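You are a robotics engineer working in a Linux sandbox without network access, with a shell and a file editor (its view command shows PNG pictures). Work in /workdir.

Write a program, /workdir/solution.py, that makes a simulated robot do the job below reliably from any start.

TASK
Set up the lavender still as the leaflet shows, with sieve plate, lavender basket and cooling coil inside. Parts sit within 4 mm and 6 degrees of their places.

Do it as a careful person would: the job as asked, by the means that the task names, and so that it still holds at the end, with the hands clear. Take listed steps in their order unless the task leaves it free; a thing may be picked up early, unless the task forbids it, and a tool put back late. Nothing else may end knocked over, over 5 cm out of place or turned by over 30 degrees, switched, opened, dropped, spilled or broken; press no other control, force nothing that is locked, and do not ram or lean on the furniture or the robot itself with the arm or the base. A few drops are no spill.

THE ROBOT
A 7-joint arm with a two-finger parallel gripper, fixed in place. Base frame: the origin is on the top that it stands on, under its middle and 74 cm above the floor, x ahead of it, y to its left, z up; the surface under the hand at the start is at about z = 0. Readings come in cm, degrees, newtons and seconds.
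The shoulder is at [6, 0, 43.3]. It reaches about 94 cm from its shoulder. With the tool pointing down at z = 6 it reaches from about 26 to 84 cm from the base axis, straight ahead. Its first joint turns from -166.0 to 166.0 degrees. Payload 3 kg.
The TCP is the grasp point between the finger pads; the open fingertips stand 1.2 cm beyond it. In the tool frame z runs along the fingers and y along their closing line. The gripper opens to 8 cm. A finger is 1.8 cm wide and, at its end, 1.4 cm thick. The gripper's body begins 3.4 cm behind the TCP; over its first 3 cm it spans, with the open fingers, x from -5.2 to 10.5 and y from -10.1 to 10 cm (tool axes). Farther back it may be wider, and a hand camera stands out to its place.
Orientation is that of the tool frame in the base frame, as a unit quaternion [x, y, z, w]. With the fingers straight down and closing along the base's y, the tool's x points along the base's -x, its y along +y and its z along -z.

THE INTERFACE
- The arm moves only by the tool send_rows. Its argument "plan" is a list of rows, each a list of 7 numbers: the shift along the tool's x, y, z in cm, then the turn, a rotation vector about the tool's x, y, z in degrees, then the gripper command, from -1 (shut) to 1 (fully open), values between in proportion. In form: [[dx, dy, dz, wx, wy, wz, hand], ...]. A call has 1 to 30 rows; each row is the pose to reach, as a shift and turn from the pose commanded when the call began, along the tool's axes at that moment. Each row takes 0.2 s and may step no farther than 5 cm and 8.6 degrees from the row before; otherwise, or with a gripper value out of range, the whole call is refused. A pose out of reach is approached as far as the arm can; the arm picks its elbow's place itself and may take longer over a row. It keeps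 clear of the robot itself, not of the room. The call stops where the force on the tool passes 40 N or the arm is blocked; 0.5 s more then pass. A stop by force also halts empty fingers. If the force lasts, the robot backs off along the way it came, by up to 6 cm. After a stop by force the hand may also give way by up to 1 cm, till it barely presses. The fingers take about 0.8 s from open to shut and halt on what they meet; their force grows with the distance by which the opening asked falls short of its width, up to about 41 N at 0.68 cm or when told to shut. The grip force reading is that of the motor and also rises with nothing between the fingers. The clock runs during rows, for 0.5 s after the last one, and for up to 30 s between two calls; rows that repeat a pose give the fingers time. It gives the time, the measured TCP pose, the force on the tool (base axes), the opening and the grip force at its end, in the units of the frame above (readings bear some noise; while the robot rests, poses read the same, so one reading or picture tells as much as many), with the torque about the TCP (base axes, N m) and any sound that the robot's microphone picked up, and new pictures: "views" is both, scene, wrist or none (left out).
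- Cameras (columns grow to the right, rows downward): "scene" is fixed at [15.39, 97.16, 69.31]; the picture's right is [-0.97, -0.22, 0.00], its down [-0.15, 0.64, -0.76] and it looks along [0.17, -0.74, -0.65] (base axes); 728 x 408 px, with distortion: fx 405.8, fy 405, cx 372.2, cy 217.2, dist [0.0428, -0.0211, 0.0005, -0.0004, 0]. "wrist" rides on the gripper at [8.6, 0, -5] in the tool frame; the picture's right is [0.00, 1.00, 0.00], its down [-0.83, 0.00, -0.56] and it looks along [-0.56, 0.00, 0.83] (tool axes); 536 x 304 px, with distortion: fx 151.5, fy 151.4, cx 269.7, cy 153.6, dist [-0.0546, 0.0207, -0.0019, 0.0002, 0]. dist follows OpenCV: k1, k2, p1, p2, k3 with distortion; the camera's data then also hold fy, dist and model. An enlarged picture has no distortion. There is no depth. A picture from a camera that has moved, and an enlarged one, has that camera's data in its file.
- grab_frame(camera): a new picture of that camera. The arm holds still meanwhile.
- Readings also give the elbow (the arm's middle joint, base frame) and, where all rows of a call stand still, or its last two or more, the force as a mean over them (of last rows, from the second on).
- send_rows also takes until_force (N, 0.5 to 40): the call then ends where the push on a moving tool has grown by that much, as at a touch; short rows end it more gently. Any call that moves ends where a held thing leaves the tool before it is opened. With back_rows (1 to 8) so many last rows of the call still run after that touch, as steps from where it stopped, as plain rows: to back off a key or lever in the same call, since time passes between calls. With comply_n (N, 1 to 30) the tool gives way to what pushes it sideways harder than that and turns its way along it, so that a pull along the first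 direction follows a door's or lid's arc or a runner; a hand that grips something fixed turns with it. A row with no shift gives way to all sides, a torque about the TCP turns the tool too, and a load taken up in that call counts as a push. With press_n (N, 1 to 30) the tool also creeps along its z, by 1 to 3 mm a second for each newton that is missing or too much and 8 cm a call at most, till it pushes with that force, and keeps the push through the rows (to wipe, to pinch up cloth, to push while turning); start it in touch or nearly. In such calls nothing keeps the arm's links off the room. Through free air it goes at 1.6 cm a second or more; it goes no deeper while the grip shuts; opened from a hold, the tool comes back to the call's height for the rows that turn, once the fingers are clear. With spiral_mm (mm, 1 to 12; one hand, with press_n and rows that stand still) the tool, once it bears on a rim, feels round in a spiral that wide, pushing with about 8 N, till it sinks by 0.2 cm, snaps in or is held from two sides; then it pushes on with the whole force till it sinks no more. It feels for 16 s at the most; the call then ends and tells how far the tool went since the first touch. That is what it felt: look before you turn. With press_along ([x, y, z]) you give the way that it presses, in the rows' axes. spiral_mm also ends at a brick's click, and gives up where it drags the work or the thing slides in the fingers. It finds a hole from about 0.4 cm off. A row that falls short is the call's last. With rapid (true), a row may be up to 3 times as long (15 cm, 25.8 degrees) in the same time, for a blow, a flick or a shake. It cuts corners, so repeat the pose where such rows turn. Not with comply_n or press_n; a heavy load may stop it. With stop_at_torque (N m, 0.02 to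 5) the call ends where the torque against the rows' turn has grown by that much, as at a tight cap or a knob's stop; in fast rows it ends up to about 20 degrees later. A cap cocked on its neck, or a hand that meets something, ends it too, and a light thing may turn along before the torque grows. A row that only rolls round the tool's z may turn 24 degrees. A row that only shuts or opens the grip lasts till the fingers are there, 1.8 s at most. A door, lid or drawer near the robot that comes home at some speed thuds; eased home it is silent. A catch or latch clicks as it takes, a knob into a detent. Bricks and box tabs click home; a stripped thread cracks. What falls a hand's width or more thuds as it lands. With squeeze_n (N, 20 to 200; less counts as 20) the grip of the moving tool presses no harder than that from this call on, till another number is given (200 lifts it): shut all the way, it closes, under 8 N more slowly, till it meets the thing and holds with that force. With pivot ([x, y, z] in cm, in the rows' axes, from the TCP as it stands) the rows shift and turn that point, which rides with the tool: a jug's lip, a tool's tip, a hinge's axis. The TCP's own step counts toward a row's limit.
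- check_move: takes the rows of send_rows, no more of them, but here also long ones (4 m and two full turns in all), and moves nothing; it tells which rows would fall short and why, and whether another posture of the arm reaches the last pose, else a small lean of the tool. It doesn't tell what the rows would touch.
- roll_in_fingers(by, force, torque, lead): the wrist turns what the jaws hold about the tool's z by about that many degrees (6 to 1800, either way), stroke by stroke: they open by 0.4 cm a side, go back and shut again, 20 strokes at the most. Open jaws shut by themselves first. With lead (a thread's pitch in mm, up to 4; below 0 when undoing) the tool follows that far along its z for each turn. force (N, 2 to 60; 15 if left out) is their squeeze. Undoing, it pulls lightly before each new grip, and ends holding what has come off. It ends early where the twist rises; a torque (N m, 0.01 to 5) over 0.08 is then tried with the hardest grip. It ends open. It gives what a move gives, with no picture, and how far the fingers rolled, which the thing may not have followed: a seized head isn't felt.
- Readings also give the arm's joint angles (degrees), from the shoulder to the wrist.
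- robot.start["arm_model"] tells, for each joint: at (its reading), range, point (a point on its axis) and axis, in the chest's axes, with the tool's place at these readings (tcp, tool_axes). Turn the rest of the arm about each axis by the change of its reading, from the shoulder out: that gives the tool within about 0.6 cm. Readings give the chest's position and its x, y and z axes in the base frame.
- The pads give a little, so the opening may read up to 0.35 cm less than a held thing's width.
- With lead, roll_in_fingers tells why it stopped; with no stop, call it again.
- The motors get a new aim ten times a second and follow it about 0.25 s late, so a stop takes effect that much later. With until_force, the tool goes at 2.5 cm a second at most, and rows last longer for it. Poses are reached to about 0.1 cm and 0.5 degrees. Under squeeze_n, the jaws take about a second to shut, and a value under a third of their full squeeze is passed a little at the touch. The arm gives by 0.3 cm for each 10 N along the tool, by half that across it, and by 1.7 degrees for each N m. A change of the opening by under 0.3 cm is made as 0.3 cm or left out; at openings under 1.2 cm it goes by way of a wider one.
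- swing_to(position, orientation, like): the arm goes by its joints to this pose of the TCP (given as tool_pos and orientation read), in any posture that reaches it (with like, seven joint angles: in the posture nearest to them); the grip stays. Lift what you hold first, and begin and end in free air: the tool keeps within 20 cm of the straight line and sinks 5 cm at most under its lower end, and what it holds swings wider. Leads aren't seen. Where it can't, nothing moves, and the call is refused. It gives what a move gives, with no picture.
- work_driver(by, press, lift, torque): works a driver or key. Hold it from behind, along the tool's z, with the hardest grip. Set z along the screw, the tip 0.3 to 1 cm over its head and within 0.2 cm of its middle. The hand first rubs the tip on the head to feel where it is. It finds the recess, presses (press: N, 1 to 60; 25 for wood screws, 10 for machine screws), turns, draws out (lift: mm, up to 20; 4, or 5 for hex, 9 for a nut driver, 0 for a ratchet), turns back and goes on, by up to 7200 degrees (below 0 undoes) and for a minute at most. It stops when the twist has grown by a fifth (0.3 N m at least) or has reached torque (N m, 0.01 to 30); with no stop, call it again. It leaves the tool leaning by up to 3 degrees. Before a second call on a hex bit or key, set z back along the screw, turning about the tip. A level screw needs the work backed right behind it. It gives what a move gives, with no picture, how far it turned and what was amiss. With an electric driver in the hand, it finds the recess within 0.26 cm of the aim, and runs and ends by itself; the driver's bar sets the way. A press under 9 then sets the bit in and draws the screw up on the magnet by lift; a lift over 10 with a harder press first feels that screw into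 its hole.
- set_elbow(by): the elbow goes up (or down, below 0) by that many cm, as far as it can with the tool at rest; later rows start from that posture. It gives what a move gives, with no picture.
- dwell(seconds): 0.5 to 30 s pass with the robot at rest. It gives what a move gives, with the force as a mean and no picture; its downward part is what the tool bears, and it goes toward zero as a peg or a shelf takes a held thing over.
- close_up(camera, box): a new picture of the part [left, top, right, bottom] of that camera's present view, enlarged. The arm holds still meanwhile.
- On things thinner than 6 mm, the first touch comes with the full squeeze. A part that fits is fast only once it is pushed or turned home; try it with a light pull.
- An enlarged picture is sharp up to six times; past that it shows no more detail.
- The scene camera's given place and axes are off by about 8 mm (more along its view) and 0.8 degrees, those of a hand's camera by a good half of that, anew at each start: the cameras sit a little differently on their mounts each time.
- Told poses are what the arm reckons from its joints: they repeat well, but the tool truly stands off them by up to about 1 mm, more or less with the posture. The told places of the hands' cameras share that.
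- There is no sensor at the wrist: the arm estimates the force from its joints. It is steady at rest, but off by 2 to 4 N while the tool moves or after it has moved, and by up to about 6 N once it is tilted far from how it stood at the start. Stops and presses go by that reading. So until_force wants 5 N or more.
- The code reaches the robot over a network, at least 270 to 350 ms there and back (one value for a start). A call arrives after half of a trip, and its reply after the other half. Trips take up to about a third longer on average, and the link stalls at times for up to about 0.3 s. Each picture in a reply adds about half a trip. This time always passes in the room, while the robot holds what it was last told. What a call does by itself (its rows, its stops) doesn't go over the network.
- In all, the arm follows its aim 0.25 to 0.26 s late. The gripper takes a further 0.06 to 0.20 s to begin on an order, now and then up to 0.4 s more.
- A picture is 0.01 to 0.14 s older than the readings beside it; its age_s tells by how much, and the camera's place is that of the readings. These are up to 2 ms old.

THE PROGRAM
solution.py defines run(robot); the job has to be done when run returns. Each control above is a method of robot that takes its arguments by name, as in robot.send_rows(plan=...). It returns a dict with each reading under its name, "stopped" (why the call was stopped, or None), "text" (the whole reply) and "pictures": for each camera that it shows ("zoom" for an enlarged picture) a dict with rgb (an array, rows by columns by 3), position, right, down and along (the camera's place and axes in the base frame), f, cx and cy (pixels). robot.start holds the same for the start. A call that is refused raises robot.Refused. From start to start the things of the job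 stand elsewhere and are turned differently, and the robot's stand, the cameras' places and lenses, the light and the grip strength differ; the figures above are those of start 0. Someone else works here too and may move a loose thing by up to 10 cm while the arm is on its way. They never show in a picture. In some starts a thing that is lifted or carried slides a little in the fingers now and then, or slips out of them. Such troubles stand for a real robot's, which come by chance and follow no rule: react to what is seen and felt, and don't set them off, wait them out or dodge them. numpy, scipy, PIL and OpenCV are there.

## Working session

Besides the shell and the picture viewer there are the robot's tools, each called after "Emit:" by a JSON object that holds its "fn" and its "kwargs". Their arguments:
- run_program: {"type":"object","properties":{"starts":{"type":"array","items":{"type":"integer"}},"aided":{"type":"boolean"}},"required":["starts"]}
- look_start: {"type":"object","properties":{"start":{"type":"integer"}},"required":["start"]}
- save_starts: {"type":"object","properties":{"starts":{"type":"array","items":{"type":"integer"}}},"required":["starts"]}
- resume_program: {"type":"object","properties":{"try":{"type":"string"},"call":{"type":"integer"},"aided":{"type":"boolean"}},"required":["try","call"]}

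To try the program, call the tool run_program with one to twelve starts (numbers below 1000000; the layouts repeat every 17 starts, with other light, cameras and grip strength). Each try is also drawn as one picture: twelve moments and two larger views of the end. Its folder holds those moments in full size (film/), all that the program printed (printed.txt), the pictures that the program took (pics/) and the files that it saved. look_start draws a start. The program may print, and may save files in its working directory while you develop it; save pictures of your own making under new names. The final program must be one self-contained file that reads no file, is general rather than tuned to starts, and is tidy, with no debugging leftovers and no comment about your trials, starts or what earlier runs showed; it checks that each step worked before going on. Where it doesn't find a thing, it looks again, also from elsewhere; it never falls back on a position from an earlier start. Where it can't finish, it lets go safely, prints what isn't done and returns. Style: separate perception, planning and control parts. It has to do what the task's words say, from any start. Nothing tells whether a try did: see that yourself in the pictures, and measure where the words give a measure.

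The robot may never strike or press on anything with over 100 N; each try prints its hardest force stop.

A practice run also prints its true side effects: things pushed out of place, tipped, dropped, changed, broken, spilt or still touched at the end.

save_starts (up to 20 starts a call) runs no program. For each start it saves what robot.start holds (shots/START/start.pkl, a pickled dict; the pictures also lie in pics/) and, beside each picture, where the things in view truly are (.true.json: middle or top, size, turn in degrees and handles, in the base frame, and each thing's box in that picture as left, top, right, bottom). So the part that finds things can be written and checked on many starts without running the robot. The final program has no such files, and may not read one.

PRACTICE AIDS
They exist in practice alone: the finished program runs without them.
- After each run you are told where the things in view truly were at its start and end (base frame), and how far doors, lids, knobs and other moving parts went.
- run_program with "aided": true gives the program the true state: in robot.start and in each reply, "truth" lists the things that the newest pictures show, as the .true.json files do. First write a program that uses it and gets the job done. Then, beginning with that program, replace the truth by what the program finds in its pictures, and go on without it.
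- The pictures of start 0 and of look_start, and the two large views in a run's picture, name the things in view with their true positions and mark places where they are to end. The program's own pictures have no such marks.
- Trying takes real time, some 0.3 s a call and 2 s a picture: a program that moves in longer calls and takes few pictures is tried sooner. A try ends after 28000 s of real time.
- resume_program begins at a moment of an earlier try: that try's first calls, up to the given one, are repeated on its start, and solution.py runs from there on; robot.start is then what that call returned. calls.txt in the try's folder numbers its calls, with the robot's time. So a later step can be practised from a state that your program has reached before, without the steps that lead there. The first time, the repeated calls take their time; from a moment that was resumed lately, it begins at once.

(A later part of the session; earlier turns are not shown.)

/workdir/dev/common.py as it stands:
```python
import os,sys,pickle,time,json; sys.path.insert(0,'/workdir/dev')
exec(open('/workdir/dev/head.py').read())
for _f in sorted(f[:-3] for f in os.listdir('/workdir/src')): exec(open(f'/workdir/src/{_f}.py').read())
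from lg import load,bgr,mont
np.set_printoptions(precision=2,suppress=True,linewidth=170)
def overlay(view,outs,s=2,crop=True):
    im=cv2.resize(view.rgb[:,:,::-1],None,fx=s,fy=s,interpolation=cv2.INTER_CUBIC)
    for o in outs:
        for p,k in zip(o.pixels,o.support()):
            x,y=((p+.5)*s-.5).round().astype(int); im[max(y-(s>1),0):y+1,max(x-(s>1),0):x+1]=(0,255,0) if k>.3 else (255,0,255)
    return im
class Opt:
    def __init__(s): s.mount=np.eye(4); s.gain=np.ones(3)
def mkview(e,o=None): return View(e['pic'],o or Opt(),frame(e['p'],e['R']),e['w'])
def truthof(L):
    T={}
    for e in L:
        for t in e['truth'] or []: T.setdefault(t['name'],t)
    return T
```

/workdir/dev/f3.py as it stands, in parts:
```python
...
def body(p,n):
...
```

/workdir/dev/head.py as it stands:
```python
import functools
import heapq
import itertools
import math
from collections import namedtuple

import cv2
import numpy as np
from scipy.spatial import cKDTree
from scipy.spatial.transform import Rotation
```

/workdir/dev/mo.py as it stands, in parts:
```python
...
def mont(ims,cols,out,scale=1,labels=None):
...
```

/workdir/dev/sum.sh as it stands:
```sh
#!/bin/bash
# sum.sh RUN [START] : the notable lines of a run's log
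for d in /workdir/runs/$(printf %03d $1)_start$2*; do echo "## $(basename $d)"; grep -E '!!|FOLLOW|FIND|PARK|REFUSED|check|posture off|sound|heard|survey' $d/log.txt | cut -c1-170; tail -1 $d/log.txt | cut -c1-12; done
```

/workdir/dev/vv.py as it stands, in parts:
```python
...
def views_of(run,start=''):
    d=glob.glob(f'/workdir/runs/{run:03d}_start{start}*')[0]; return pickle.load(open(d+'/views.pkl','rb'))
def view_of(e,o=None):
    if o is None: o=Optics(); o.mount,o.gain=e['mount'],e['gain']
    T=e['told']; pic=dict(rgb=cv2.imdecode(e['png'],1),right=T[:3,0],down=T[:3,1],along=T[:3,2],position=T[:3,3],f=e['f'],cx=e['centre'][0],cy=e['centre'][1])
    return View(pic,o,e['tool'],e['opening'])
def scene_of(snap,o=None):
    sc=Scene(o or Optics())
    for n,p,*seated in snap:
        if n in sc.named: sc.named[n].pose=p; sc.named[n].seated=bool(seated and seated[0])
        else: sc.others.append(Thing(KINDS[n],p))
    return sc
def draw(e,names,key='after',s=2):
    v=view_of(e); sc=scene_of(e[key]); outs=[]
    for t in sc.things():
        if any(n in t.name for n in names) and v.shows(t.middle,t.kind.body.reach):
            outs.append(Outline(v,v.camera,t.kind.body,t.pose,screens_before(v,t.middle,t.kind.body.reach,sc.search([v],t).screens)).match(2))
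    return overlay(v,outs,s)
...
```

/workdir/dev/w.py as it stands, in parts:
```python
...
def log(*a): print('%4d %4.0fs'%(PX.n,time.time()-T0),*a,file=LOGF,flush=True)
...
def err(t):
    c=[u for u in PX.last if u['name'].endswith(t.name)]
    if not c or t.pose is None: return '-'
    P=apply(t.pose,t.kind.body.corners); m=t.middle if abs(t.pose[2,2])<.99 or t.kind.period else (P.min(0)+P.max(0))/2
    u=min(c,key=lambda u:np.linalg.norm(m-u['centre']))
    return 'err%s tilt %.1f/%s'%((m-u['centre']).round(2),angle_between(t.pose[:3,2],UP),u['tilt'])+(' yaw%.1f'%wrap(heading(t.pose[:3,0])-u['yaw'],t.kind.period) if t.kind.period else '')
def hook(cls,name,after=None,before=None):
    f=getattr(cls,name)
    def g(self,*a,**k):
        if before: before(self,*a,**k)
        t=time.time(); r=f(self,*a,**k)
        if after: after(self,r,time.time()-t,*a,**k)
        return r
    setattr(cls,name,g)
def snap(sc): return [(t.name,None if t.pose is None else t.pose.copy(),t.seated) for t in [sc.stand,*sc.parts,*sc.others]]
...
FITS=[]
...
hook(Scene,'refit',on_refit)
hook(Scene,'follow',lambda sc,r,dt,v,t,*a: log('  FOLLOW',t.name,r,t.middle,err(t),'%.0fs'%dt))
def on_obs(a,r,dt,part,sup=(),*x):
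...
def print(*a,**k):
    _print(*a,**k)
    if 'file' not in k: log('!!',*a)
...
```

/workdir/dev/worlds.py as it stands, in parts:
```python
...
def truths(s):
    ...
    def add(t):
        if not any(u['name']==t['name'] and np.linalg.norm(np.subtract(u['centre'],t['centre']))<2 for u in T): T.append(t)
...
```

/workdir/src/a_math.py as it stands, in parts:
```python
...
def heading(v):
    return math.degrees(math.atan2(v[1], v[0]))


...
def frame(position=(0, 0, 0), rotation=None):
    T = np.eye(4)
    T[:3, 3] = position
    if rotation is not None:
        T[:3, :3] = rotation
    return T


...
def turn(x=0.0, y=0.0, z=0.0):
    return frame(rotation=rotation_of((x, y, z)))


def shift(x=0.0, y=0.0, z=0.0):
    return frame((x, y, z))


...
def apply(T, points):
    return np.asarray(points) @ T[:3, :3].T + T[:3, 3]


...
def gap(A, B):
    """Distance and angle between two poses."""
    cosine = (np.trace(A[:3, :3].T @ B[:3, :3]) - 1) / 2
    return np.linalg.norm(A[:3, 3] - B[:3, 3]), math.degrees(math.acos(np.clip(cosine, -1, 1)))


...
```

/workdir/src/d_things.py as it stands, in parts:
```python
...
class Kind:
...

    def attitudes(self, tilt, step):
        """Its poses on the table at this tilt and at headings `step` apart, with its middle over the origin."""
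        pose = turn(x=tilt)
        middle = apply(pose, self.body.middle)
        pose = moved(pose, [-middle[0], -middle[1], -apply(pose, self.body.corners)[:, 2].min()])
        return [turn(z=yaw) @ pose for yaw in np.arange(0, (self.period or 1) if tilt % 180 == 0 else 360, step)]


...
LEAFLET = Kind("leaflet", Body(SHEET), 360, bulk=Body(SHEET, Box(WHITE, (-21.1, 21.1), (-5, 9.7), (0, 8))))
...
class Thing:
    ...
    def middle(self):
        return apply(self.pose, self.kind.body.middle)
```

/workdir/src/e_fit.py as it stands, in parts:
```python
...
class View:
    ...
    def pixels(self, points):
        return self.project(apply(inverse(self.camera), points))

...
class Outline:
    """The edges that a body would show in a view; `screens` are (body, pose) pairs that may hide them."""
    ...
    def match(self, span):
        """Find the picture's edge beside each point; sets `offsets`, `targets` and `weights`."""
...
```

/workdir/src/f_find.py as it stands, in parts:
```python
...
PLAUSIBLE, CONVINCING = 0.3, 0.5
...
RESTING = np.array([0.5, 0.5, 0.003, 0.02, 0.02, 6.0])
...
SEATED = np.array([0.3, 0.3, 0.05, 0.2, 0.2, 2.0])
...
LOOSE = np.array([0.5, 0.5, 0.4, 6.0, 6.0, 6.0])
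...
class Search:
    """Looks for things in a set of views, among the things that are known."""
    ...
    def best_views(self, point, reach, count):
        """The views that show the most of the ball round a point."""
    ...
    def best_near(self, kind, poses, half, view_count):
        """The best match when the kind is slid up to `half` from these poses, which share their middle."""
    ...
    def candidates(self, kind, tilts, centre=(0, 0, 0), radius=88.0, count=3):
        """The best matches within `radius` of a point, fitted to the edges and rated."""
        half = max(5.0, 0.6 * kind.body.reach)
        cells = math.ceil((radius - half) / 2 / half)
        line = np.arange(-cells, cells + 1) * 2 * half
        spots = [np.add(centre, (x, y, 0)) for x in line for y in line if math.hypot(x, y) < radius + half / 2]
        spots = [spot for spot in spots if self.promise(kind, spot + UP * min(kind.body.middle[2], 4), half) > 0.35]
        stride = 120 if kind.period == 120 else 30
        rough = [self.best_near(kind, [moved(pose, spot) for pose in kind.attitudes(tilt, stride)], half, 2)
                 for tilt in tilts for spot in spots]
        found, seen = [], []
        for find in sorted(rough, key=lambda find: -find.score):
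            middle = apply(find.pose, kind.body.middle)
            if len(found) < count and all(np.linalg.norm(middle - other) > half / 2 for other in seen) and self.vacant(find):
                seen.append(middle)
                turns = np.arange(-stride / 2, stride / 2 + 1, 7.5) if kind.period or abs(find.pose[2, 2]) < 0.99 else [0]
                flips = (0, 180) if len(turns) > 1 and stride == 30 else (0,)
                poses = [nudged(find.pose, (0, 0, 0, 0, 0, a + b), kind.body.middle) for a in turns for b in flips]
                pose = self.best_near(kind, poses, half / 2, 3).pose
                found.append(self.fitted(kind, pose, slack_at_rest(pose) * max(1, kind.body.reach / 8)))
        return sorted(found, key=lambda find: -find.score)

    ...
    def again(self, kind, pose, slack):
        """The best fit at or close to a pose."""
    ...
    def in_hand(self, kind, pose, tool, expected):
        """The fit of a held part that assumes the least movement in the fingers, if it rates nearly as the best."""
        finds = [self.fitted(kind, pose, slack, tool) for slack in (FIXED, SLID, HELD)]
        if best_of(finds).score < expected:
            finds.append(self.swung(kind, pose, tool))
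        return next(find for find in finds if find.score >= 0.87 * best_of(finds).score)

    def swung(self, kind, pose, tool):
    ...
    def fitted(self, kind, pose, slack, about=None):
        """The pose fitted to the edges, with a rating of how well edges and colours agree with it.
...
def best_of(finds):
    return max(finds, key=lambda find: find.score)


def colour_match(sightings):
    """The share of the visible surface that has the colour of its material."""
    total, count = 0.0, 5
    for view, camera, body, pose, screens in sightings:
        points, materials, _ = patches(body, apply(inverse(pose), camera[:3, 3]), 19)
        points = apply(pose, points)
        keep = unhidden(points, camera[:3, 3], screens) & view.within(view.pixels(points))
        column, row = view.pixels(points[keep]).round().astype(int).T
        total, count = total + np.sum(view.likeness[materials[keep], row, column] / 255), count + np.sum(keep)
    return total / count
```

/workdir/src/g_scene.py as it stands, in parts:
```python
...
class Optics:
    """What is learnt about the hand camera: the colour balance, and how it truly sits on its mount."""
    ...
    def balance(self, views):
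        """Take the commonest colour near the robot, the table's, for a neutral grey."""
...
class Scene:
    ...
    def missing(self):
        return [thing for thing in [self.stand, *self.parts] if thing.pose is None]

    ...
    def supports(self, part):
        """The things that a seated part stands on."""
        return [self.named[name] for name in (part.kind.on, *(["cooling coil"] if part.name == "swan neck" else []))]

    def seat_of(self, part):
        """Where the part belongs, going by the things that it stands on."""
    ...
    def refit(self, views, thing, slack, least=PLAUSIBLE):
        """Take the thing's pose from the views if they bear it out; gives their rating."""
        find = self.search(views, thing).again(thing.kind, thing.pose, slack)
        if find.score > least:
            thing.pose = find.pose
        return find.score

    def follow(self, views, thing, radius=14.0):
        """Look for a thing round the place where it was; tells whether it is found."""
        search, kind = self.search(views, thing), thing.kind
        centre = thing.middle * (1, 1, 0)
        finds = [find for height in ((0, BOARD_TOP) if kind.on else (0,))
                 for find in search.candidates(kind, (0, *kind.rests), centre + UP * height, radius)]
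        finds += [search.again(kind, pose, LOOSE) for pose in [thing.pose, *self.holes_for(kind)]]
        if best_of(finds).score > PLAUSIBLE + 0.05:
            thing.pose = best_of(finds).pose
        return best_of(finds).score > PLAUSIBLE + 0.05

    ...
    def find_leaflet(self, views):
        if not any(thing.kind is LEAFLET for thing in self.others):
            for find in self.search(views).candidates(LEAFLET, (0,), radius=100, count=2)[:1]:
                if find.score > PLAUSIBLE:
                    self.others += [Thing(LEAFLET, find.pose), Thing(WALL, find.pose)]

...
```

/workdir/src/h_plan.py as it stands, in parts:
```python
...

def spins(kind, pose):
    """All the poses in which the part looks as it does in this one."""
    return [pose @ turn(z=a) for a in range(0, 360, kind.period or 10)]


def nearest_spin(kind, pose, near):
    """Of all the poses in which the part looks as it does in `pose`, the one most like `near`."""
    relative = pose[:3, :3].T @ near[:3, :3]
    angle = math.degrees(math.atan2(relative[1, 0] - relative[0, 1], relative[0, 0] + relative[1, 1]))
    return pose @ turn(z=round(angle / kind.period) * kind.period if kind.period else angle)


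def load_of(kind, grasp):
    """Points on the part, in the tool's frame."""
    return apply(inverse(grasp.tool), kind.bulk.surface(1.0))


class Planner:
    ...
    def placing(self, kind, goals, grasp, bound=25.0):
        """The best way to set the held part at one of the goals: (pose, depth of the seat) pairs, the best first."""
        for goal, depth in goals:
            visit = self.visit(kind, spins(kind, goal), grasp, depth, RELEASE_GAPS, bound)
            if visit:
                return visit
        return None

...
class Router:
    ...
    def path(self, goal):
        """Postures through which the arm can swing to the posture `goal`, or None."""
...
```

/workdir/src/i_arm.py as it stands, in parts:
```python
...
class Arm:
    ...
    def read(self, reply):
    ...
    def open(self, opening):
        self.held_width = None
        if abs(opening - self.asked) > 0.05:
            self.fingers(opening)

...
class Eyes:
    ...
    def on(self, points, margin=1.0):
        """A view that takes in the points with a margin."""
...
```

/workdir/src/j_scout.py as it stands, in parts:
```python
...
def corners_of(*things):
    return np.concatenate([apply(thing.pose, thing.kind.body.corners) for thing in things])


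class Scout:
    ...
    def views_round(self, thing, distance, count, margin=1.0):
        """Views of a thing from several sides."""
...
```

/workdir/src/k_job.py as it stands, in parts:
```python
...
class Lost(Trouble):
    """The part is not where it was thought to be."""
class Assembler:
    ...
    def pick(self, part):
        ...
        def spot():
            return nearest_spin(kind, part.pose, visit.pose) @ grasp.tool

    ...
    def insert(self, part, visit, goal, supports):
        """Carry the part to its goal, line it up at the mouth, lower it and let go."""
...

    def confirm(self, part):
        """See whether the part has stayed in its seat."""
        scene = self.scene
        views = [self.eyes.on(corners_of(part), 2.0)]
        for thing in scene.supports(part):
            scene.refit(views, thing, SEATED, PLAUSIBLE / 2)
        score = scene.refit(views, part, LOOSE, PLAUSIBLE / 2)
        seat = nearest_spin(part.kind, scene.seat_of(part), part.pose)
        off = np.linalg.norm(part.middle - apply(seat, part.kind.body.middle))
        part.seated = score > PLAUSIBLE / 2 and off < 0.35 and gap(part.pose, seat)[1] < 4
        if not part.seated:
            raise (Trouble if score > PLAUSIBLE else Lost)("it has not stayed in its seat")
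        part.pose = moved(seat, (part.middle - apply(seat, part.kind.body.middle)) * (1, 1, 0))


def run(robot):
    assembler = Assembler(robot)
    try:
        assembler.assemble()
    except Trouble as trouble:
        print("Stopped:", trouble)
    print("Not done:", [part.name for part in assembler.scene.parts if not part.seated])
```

```bash
cd /workdir && cat > dev/t.py <<'E'
from vv import *
V=views_of(18,'7'); print(len(V),[e['n'] for e in V])
for e in (V[17],V[-1]):
    sc=scene_of(e['after']); print([t.name for t in sc.missing()],[(t.name[-6:],t.middle[:2].round()) for t in sc.others],e['tool'][:3,3],e['joints'])
print([(t['name'],t['centre']) for t in truths(7) if 'flask' in t['name'] or 'plant' in t['name']])
E
cd dev; OMP_NUM_THREADS=1 python3 t.py; tail -5 ../runs/018_start7/calls.txt; OMP_NUM_THREADS=1 python3 - <<'E'
from vv import *
V={e['n']:e for e in views_of(18,'4')}
ims=[]
for n in (288,304,306,310):
    im=draw(V[n],['flask'],s=2); v=view_of(V[n]); x,y=(v.pixels(scene_of(V[n]['after']).named['blue flask'].middle)*2).astype(int); x=np.clip(x,170,900);y=np.clip(y,200,410)
    ims.append(im[y-200:y+200,x-170:x+170])
mont(ims,4,'/workdir/v/a.png')
E
```

```text
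43 [5, 6, 8, 10, 11, 13, 15, 16, 18, 20, 21, 23, 25, 26, 28, 30, 31, 33, 34, 36, 38, 39, 41, 43, 44, 47, 49, 50, 52, 54, 55, 57, 59, 60, 62, 63, 65, 67, 68, 70, 72, 73, 75]
['onion dome'] [(' board', array([ 14., -49.])), ('eaflet', array([ 84., -10.])), ('wall', array([125.,  -9.])), (' phial', array([ 50., -46.])), (' phial', array([ 53., -41.])), (' phial', array([ 43., -48.])), (' plant', array([ 27., -63.])), (' plant', array([ 12., -77.]))] [-5.69 43.43 41.97] [ 97.4  -5.2   7.5 123.7   0.6  79.5  -0.4]
['onion dome'] [(' board', array([ 14., -49.])), ('eaflet', array([ 84., -10.])), ('wall', array([125.,  -9.])), (' phial', array([ 50., -46.])), (' phial', array([ 53., -41.])), (' phial', array([ 43., -48.])), (' plant', array([ 27., -63.])), (' plant', array([ 12., -77.]))] [ 49.46 -11.69  42.03] [-15.1 -24.1   0.1 151.1   0.2  35.1  -0.1]
[('blue flask', [3.4, -17.5, 2.6]), ('lavender plant', [27.0, -63.0, 15.9])]
71 132.5 s swing_to
72 132.8 s close_up
73 133.2 s close_up
74 135.4 s swing_to
75 135.8 s close_up
```

View /workdir/v/a.png

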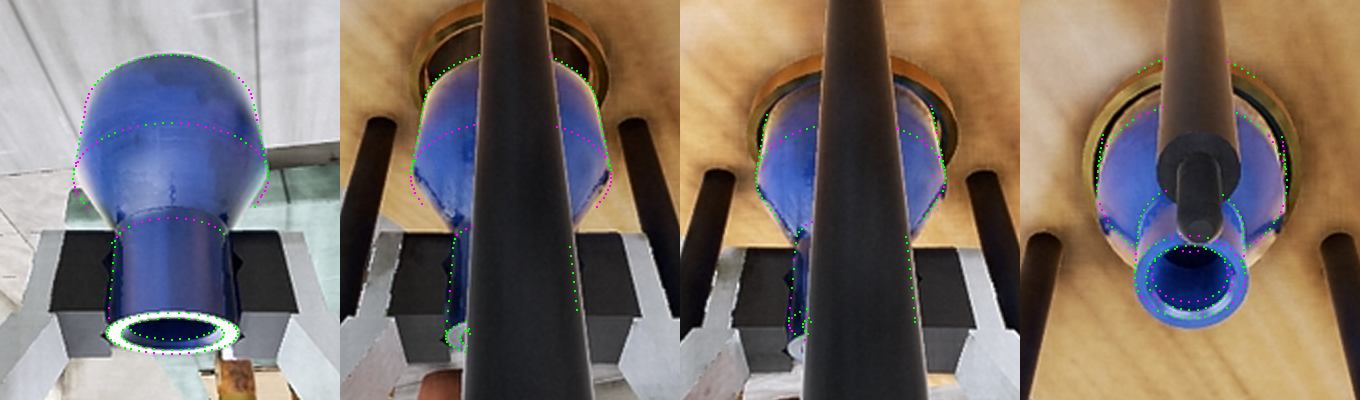

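```bash
cd /workdir && cat > dev/t.py <<'E'
from vv import *
E=views_of(18,'7')[:17]; o=Optics(); V=[view_of(e,o) for e in E]; o.balance(V); o.mount=views_of(18,'7')[18]['mount']
sc=scene_of(views_of(18,'7')[17]['after'],o); L=[t for t in sc.others if t.kind is LEAFLET][0]; print(L.pose[:3,3],heading(L.pose[:3,0]))
S=Search(V,[sc.stand])
for f in S.candidates(LEAFLET,(0,),radius=100,count=4): print(f.score,f.pose[:3,3],heading(f.pose[:3,0]))
T=shift(72.2,-13.5)@turn(z=-133); f=S.fitted(LEAFLET,T,RESTING*3); print('true',f.score,f.pose[:3,3],heading(f.pose[:3,0]),S.best_near(LEAFLET,[T],2,2).score,S.best_near(LEAFLET,[L.pose],2,2).score)
ims=[overlay(v,[Outline(v,v.camera,LEAFLET.body,p).match(2) for p in (L.pose,f.pose)],1) for v in S.best_views(apply(T,LEAFLET.body.middle),12,3)]
mont(ims,3,'/workdir/v/a.png')
E
cd dev; OMP_NUM_THREADS=1 python3 t.py
```

```text
[84.18 -7.55 -0.1 ] -14.934290625098377
0.3216485004278044 [84.18 -7.55 -0.1 ] -14.934290625130593
0.2767195674696962 [ 91.27 -14.9   -0.1 ] 156.10031920803797
0.20865991883348606 [ 16.76 -86.57  -0.1 ] -53.276693976950774
0.09700103984062189 [ 31.59 -77.04  -0.1 ] -45.67912555035765
true 0.6343215089629112 [ 72.39 -13.31   0.  ] -132.62815831377844 0.46789416831983033 0.3700146699344349
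```

View /workdir/v/a.png

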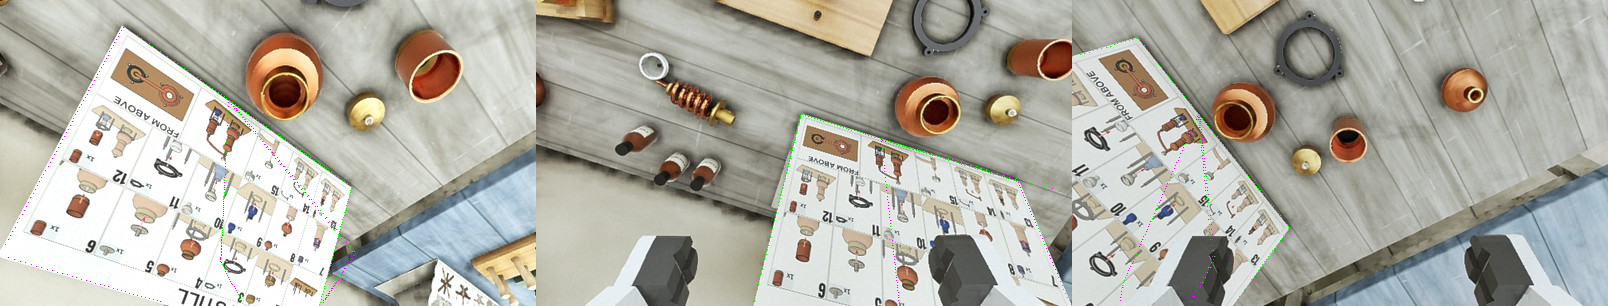

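```bash
cd /workdir && python3 - <<'E'
import re
p='/workdir/src/f_find.py'; s=open(p).read()
s=s.replace("stride = 120 if kind.period == 120 else 30","stride = 120 if kind.period == 120 else 30 if kind.body.reach < 22 else 10")
s=s.replace("turns = np.arange(-stride / 2, stride / 2 + 1, 7.5) if","turns = np.arange(-stride / 2, stride / 2 + 1, min(7.5, stride / 2)) if")
s=s.replace('''        return next(find for find in finds if find.score >= 0.87 * best_of(finds).score)
''','''        return simplest_of(finds, 0.87)
''')
s=s.replace('''def colour_match(''','''def simplest_of(finds, share):
    """The first of the finds that has this share of the best rating."""
    return next(find for find in finds if find.score >= share * best_of(finds).score)


def colour_match(''')
open(p,'w').write(s)

p='/workdir/src/h_plan.py'; s=open(p).read()
a=s.index('def spins('); b=s.index('def load_of')
s=s[:a]+s[b:]
s=s.replace('spins(kind, pose)','kind.spins(pose)').replace('spins(kind, goal)','kind.spins(goal)')
open(p,'w').write(s)

p='/workdir/src/d_things.py'; s=open(p).read()
s=s.replace('''    def attitudes(self''','''    def spins(self, pose):
        """All the poses in which it looks as it does in this one."""
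        return [pose @ turn(z=a) for a in range(0, 360, self.period or 10)]

    def spun(self, pose, near):
        """Of all the poses in which it looks as it does in `pose`, the one most like `near`."""
        relative = pose[:3, :3].T @ near[:3, :3]
        angle = math.degrees(math.atan2(relative[1, 0] - relative[0, 1], relative[0, 0] + relative[1, 1]))
        return pose @ turn(z=round(angle / self.period) * self.period if self.period else angle)

    def attitudes(self''')
open(p,'w').write(s)

p='/workdir/src/g_scene.py'; s=open(p).read()
s=s.replace("radius=100, count=2)[:1]:\n                if find.score > PLAUSIBLE:","radius=100, count=4)[:1]:\n                if find.score > PLAUSIBLE + 0.05:")
s=s.replace('''    def follow(self''','''    def sits(self, views, part):
        """Whether the views show the part in its seat."""
        for thing in self.supports(part):
            self.refit(views, thing, SEATED, PLAUSIBLE / 2)
        search, kind = self.search(views, part), part.kind
        seat = kind.spun(self.seat_of(part), part.pose)
        find = simplest_of([search.fitted(kind, seat, RESTING), search.again(kind, part.pose, LOOSE)], 0.75)
        if find.score < PLAUSIBLE / 2:
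            return False
        part.pose = find.pose
        distance, angle = gap(kind.spun(seat, part.pose) @ frame(kind.body.middle), part.pose @ frame(kind.body.middle))
        return distance < 0.35 and angle < 4

    def follow(self''')
open(p,'w').write(s)

p='/workdir/src/k_job.py'; s=open(p).read()
s=s.replace('nearest_spin(kind, ','kind.spun(')
a=s.index('    def confirm('); b=s.index('def run(')
s=s[:a]+'''    def confirm(self, part):
        """See whether the part has stayed in its seat; in doubt, look from all sides."""
        scene = self.scene
        part.seated = (scene.sits([self.eyes.on(corners_of(part), 2.0)], part)
                       or scene.sits(self.scout.views_round(part, 20.0, 3, 3.0), part))
        if not part.seated:
            raise Lost("it has not stayed in its seat")


'''+s[b:]
open(p,'w').write(s)
p='/workdir/dev/w.py'; s=open(p).read()
s=s.replace('nearest_spin(part.kind,','part.kind.spun(')
s=s.replace("hook(Scene,'follow'","hook(Scene,'sits',lambda sc,r,dt,v,t: (VIEWS[-1].update(after=snap(sc)),log('  sits' if r else '  NOT SITS',FITS[-3:],err(t),'rel',t.pose[:3,3]-sc.seat_of(t)[:3,3])))\nhook(Scene,'follow'")
open(p,'w').write(s)
E
sed -i 's/FOLLOW|FIND/FOLLOW|NOT SITS|FIND/' dev/sum.sh
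./build.sh dev/w.py
```

```text
2085 solution.py
```

Emit:
{"fn": "run_program", "kwargs": {"starts": [7,4], "aided": true}}

```text
start 7: the program ran to its end; ended at 542 s after 391 calls; force stops 0; side effects: still basket is still touched; picture: runs/019_start7/film.png
truly, at the start (base frame, cm): still stand middle [28.9, -14.6, 6.7], turned -134.0 degrees; spirit burner middle [64.3, 8.6, 2.3], turned -145.0 degrees; large ring middle [46.8, 4.4, 0.5], turned -138.0 degrees; boiler middle [58.1, -3.1, 3.9], turned -137.0 degrees; sieve plate middle [31.9, 18.9, 1.2], turned 172.0 degrees; short column middle [57.6, 14.3, 3.8], turned 116.0 degrees; lavender basket middle [26.6, 6.7, 3.6], turned 35.0 degrees; onion dome middle [45.5, 30.3, 3.5], turned 149.0 degrees; funnel middle [33.7, -39.5, 1.8], turned -178.0 degrees; small ring middle [7.1, -31.0, 0.5], turned -170.0 degrees; tall cooler middle [-8.8, -29.2, 5.0], turned -113.0 degrees; cooling coil middle [41.1, -37.0, 2.2], turned 129.0 degrees; swan neck middle [17.3, -50.5, 5.7], turned -121.0 degrees; thermometer middle [-16.1, -41.5, 1.4], turned -38.0 degrees; leaflet middle [72.2, -13.5, 13.3], turned -133.0 degrees; oil phial middle [52.7, -41.4, 4.0], turned -129.0 degrees
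truly, at the end (base frame, cm): still stand middle [28.9, -14.6, 6.7], turned -134.0 degrees; spirit burner middle [33.7, -9.6, 4.5], turned -130.0 degrees; large ring middle [33.1, -9.8, 8.5], turned 106.0 degrees; boiler middle [33.7, -9.6, 12.0], turned -131.0 degrees; short column middle [33.7, -9.6, 18.6], turned 81.0 degrees; lavender basket middle [33.6, -9.6, 20.7], turned -67.0 degrees; onion dome middle [45.5, 30.3, 3.5], turned 149.0 degrees; blue flask middle [3.4, -17.5, 2.6], turned -145.0 degrees; funnel middle [33.7, -39.5, 1.8], turned -178.0 degrees; small ring middle [7.1, -31.0, 0.5], turned -170.0 degrees; tall cooler middle [-8.8, -29.2, 5.0], turned -113.0 degrees; cooling coil middle [41.1, -37.0, 2.2], turned 129.0 degrees; thermometer middle [-16.1, -41.5, 1.4], turned -38.0 degrees; leaflet middle [72.2, -13.5, 13.3], turned -133.0 degrees; oil phial middle [52.7, -41.4, 4.0], turned -129.0 degrees
lavender basket: it stopped 0.4 cm short of its seat
lavender basket: the hand's way is blocked
lavender basket: it stopped 0.4 cm short of its seat
lavender basket: it stopped 0.4 cm short of its seat
lavender basket: it stopped 0.4 cm short of its seat
lavender basket: it stopped 0.4 cm short of its seat
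lavender basket: it stopped 0.4 cm short of its seat
Stopped: the lavender basket could not be seated
Not done: ['lavender basket', 'onion dome', 'blue flask', 'funnel', 'small ring', 'tall cooler', 'cooling coil', 'swan neck', 'thermometer']

start 4: the program ran to its end; ended at 633 s after 453 calls; force stops 0; side effects: still funnel is still touched; picture: runs/019_start4/film.png
truly, at the start (base frame, cm): still stand middle [41.0, -5.7, 6.7], turned 169.0 degrees; spirit burner middle [16.1, 31.6, 2.3], turned -142.0 degrees; large ring middle [23.4, 18.0, 0.5], turned -87.0 degrees; boiler middle [41.6, 19.3, 3.9], turned -75.0 degrees; sieve plate middle [21.3, 53.4, 1.2], turned 36.0 degrees; short column middle [40.2, 36.1, 3.8], turned 30.0 degrees; lavender basket middle [26.3, 30.5, 3.6], turned -95.0 degrees; onion dome middle [37.6, 53.2, 3.5], turned 164.0 degrees; funnel middle [26.2, -40.6, 1.8], turned 127.0 degrees; small ring middle [16.5, -26.8, 0.5], turned -55.0 degrees; tall cooler middle [31.2, -50.1, 5.0], turned 36.0 degrees; cooling coil middle [35.0, -25.0, 7.0], turned -90.0 degrees; swan neck middle [42.0, -32.0, 5.7], turned -90.0 degrees; thermometer middle [47.0, -30.2, 1.4], turned -88.0 degrees; leaflet middle [61.3, 31.6, 13.3], turned -90.0 degrees; oil phial middle [66.5, -2.0, 4.0], turned -84.0 degrees
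truly, at the end (base frame, cm): still stand middle [41.0, -5.7, 6.7], turned 169.0 degrees; spirit burner middle [47.9, -7.0, 4.5], turned 87.0 degrees; large ring middle [47.7, -7.7, 8.5], turned 169.0 degrees; boiler middle [47.9, -7.1, 12.0], turned -116.0 degrees; blue flask middle [32.0, -3.9, 4.8], turned 149.0 degrees; funnel middle [32.0, -3.9, 7.8], turned 96.0 degrees; small ring middle [16.5, -26.8, 0.5], turned -55.0 degrees; tall cooler middle [31.2, -50.1, 5.0], turned 36.0 degrees; cooling coil middle [35.0, -25.0, 7.0], turned -90.0 degrees; swan neck middle [42.0, -32.0, 5.7], turned -90.0 degrees; parts board middle [38.5, -32.0, 2.9], turned -90.0 degrees; oil phial middle [64.5, -14.0, 4.0], turned -70.0 degrees; oil phial middle [66.5, -2.0, 4.0], turned -84.0 degrees; oil phial middle [67.5, -7.5, 4.0], turned -104.0 degrees; lavender plant middle [63.7, -35.5, 15.9], turned -90.0 degrees
funnel: it stopped 0.3 cm short of its seat
funnel: it stopped 0.3 cm short of its seat
funnel: it stopped 0.3 cm short of its seat
funnel: it stopped 0.3 cm short of its seat
funnel: it stopped 0.3 cm short of its seat
funnel: it stopped 0.4 cm short of its seat
funnel: it stopped 0.3 cm short of its seat
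Stopped: the funnel could not be seated
Not done: ['funnel', 'small ring', 'tall cooler', 'cooling coil', 'swan neck', 'thermometer']
```

```bash
cd /workdir
cat dev/shapefit.py; python3 - <<'E'
import sys; sys.path.insert(0,'/workdir/dev')
from vv import *
seen={}
for r,s in ((17,'10'),(19,'7'),(19,'4')):
    for e in views_of(r,s):
        for t in e['truth']:
            if t['tilt']==0: seen.setdefault(t['name'],set()).add((tuple(t['size']),tuple(t['foot_top_z'])))
for n,v in seen.items():
    zs=sorted({z for _,z in v}); print(n,sorted({s for s,_ in v})[:2],[z for z in zs if sum(1 for _ in zs)][:1])
for r,s in ((17,'10'),(19,'7'),(19,'4')):
    last={}
    for e in views_of(r,s):
        for t in e['truth']: last[t['name']]=t['foot_top_z']
    print({k[-6:]:v for k,v in last.items() if v[0]>0.1})
E
```

```text
exec(open('/workdir/dev/common.py').read())
def tags(body,P):
    D=np.array([np.abs(s.distance(apply(inverse(s.at),P))) for s in body.shapes]); k=D.argmin(0); out=[]
    for i,s in enumerate(body.shapes):
        m=np.flatnonzero(k==i); p=apply(inverse(s.at),P[m])
        if isinstance(s,Box): out.append((m,p/s.half))
        else:
            r=np.hypot(p[:,0],p[:,1])[:,None]-s.start[:,0]; z=p[:,2:]-s.start[:,1]; dr,dz=s.step.T
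            sh=np.clip((r*dr+z*dz)/s.length**2,0,1); j=np.hypot(r-sh*dr,z-sh*dz).argmin(1)
            out.append((m,(j,sh[np.arange(len(j)),j],np.arctan2(p[:,1],p[:,0]))))
    return out
def untag(body,tg,n):
    P=np.zeros((n,3))
    for s,(m,t) in zip(body.shapes,tg):
        if not len(m): continue
        if isinstance(s,Box): p=t*s.half
        else:
            j,sh,a=t; rz=s.start[j]+sh[:,None]*s.step[j]; p=np.stack([rz[:,0]*np.cos(a),rz[:,0]*np.sin(a),rz[:,1]],1)
        P[m]=apply(s.at,p)
    return P
class Par(dict):
    """p(name, init, slack) -> current value"""
    def __init__(s): s.init={}; s.slack={}
    def __call__(s,n,v=0.,sl=.2):
        if n not in s: s[n]=np.array(v,float); s.init[n]=np.array(v,float); s.slack[n]=np.broadcast_to(sl,s[n].shape).astype(float)
        return s[n] if s[n].ndim else float(s[n])
    def vec(s,d=None): return np.concatenate([np.ravel((s if d is None else d)[k]) for k in s])
    def put(s,x):
        i=0
        for k in s: n=s[k].size; s[k]=x[i:i+n].reshape(s[k].shape).copy(); i+=n
def shapefit(sight,p,spans=(8,6,4,3,2,2),spacing=4.):
    sight(p); x=p.vec(); x0=p.vec(p.init); sl=p.vec(p.slack)
    for span in spans:
        p.put(x); S=sight(p); O=[Outline(*s,spacing=spacing).match(span) for s in S]; TG=[tags(s[2],o.points) for s,o in zip(S,O)]
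        def miss(x):
            p.put(x); r=[]
            for s,o,t in zip(sight(p),O,TG):
                P=untag(s[2],t,len(o.points)); r.append(np.sum((o.view.project(apply(inverse(s[1])@s[3],P))-o.targets)*o.normals,1))
            return np.concatenate(r)
        m=miss(x); J=np.stack([(miss(x+d)-m)/1e-3 for d in np.eye(len(x))*1e-3],1); tr=np.concatenate([o.weights for o in O])/4; c=np.zeros(len(x))
        for sc in np.geomspace(span,max(span/5,.5),6):
            w=tr/(1+((m+J@c)/sc)**2)**2; N=J.T@(J*w[:,None])+np.diag(sl**-2); c=-np.linalg.solve(N,J.T@(w*m)+(x-x0)/sl**2)
        x=x+c
    p.put(np.sqrt(np.diag(np.linalg.inv(N)))); p.sd=dict(p); p.put(x)
    return [Outline(*s,spacing=spacing).match(2) for s in sight(p)]
def show(p,pre=''):
    with np.printoptions(precision=3):
        for k in p:
            if k.startswith(pre): print(k,np.round(p[k],3),'sd %.3f'%np.max(p.sd[k]))
still stand [(34.0, 17.0, 13.4)] [(0.0, 13.4)]
spirit burner [(5.0, 5.0, 4.5)] [(0.0, 4.5)]
large ring [(11.5, 11.8, 1.0)] [(0.0, 1.0)]
boiler [(9.8, 10.0, 7.8)] [(0.0, 7.8)]
sieve plate [(5.0, 5.0, 2.4)] [(0.0, 2.4)]
short column [(5.8, 5.8, 7.5)] [(0.0, 7.5)]
lavender basket [(4.7, 4.7, 7.1)] [(0.0, 7.1)]
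onion dome [(7.0, 7.2, 7.0)] [(0.0, 7.0)]
blue flask [(4.4, 4.4, 5.2)] [(0.0, 5.2)]
funnel [(4.0, 4.0, 3.6)] [(0.0, 3.6)]
small ring [(9.5, 9.4, 1.0)] [(0.0, 1.0)]
tall cooler [(5.7, 5.8, 10.0)] [(0.0, 10.0)]
cooling coil [(5.1, 5.1, 14.0)] [(0.0, 14.0)]
swan neck [(18.0, 2.0, 10.1)] [(0.6, 10.7)]
thermometer [(3.4, 3.4, 2.8)] [(0.0, 2.8)]
leaflet [(42.0, 19.3, 26.5)] [(0.0, 26.5)]
oil phial [(3.4, 3.4, 8.0)] [(0.0, 8.0)]
lavender plant [(17.5, 18.3, 31.8)] [(0.0, 31.8)]
parts board [(21.0, 12.0, 5.8)] [(0.0, 5.8)]
{'burner': [2.2, 6.7], 'e ring': [8.0, 9.0], 'boiler': [8.1, 15.9], ' plate': [14.3, 16.7], 'column': [14.8, 22.3], 'basket': [17.1, 24.2], 'n dome': [21.3, 28.3], ' flask': [8.0, 13.2], 'n neck': [0.6, 10.7]}
{'burner': [2.2, 6.7], 'e ring': [8.0, 9.0], 'boiler': [8.1, 15.9], ' plate': [14.3, 16.7], 'column': [14.8, 22.3], 'basket': [17.1, 24.2], 'n neck': [0.6, 10.7]}
{'burner': [2.2, 6.7], 'e ring': [8.0, 9.0], 'boiler': [8.1, 15.9], ' plate': [14.3, 16.7], 'column': [14.8, 22.3], 'basket': [17.1, 24.2], 'n dome': [21.3, 28.3], 'funnel': [6.0, 9.6], 'n neck': [0.6, 10.7], ' flask': [2.2, 7.4]}
```

```bash
cd /workdir && wc -l src/*.py dev/*.py && cat build.sh
```

```text
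    92 src/a_math.py
   104 src/b_kin.py
   207 src/c_shapes.py
   212 src/d_things.py
   210 src/e_fit.py
   233 src/f_find.py
   174 src/g_scene.py
   316 src/h_plan.py
   124 src/i_arm.py
    86 src/j_scout.py
   197 src/k_job.py
    35 dev/c1.py
     1 dev/cfg.py
    19 dev/common.py
    13 dev/d1.py
    25 dev/d2.py
    16 dev/d3.py
    17 dev/e1.py
    22 dev/e2.py
    32 dev/e3.py
    35 dev/e4.py
    49 dev/e5.py
    27 dev/e6.py
    14 dev/e7.py
    17 dev/e8.py
    17 dev/e9.py
    19 dev/f1.py
    24 dev/f2.py
    81 dev/f3.py
    23 dev/f4.py
    11 dev/head.py
   171 dev/kk.py
     9 dev/lg.py
    15 dev/m0.py
    12 dev/mo.py
    24 dev/p1.py
    19 dev/rect.py
    49 dev/shapefit.py
     8 dev/t.py
    15 dev/top.py
    24 dev/vv.py
   105 dev/w.py
    36 dev/worlds.py
    52 dev/xlib.py
    20 dev/xlib2.py
  3011 total
#!/bin/bash
# build.sh [extra dev file]  -> solution.py
cd /workdir; { cat dev/head.py; for f in src/*.py $1; do cat $f; echo; echo; done; } | python3 -c "
import sys,re; s=sys.stdin.read(); s=re.sub(r'\n{4,}','\n\n\n',s).rstrip('\n')+'\n'; open('solution.py','w').write(s)"
python3 -m py_compile solution.py && wc -l solution.py
```

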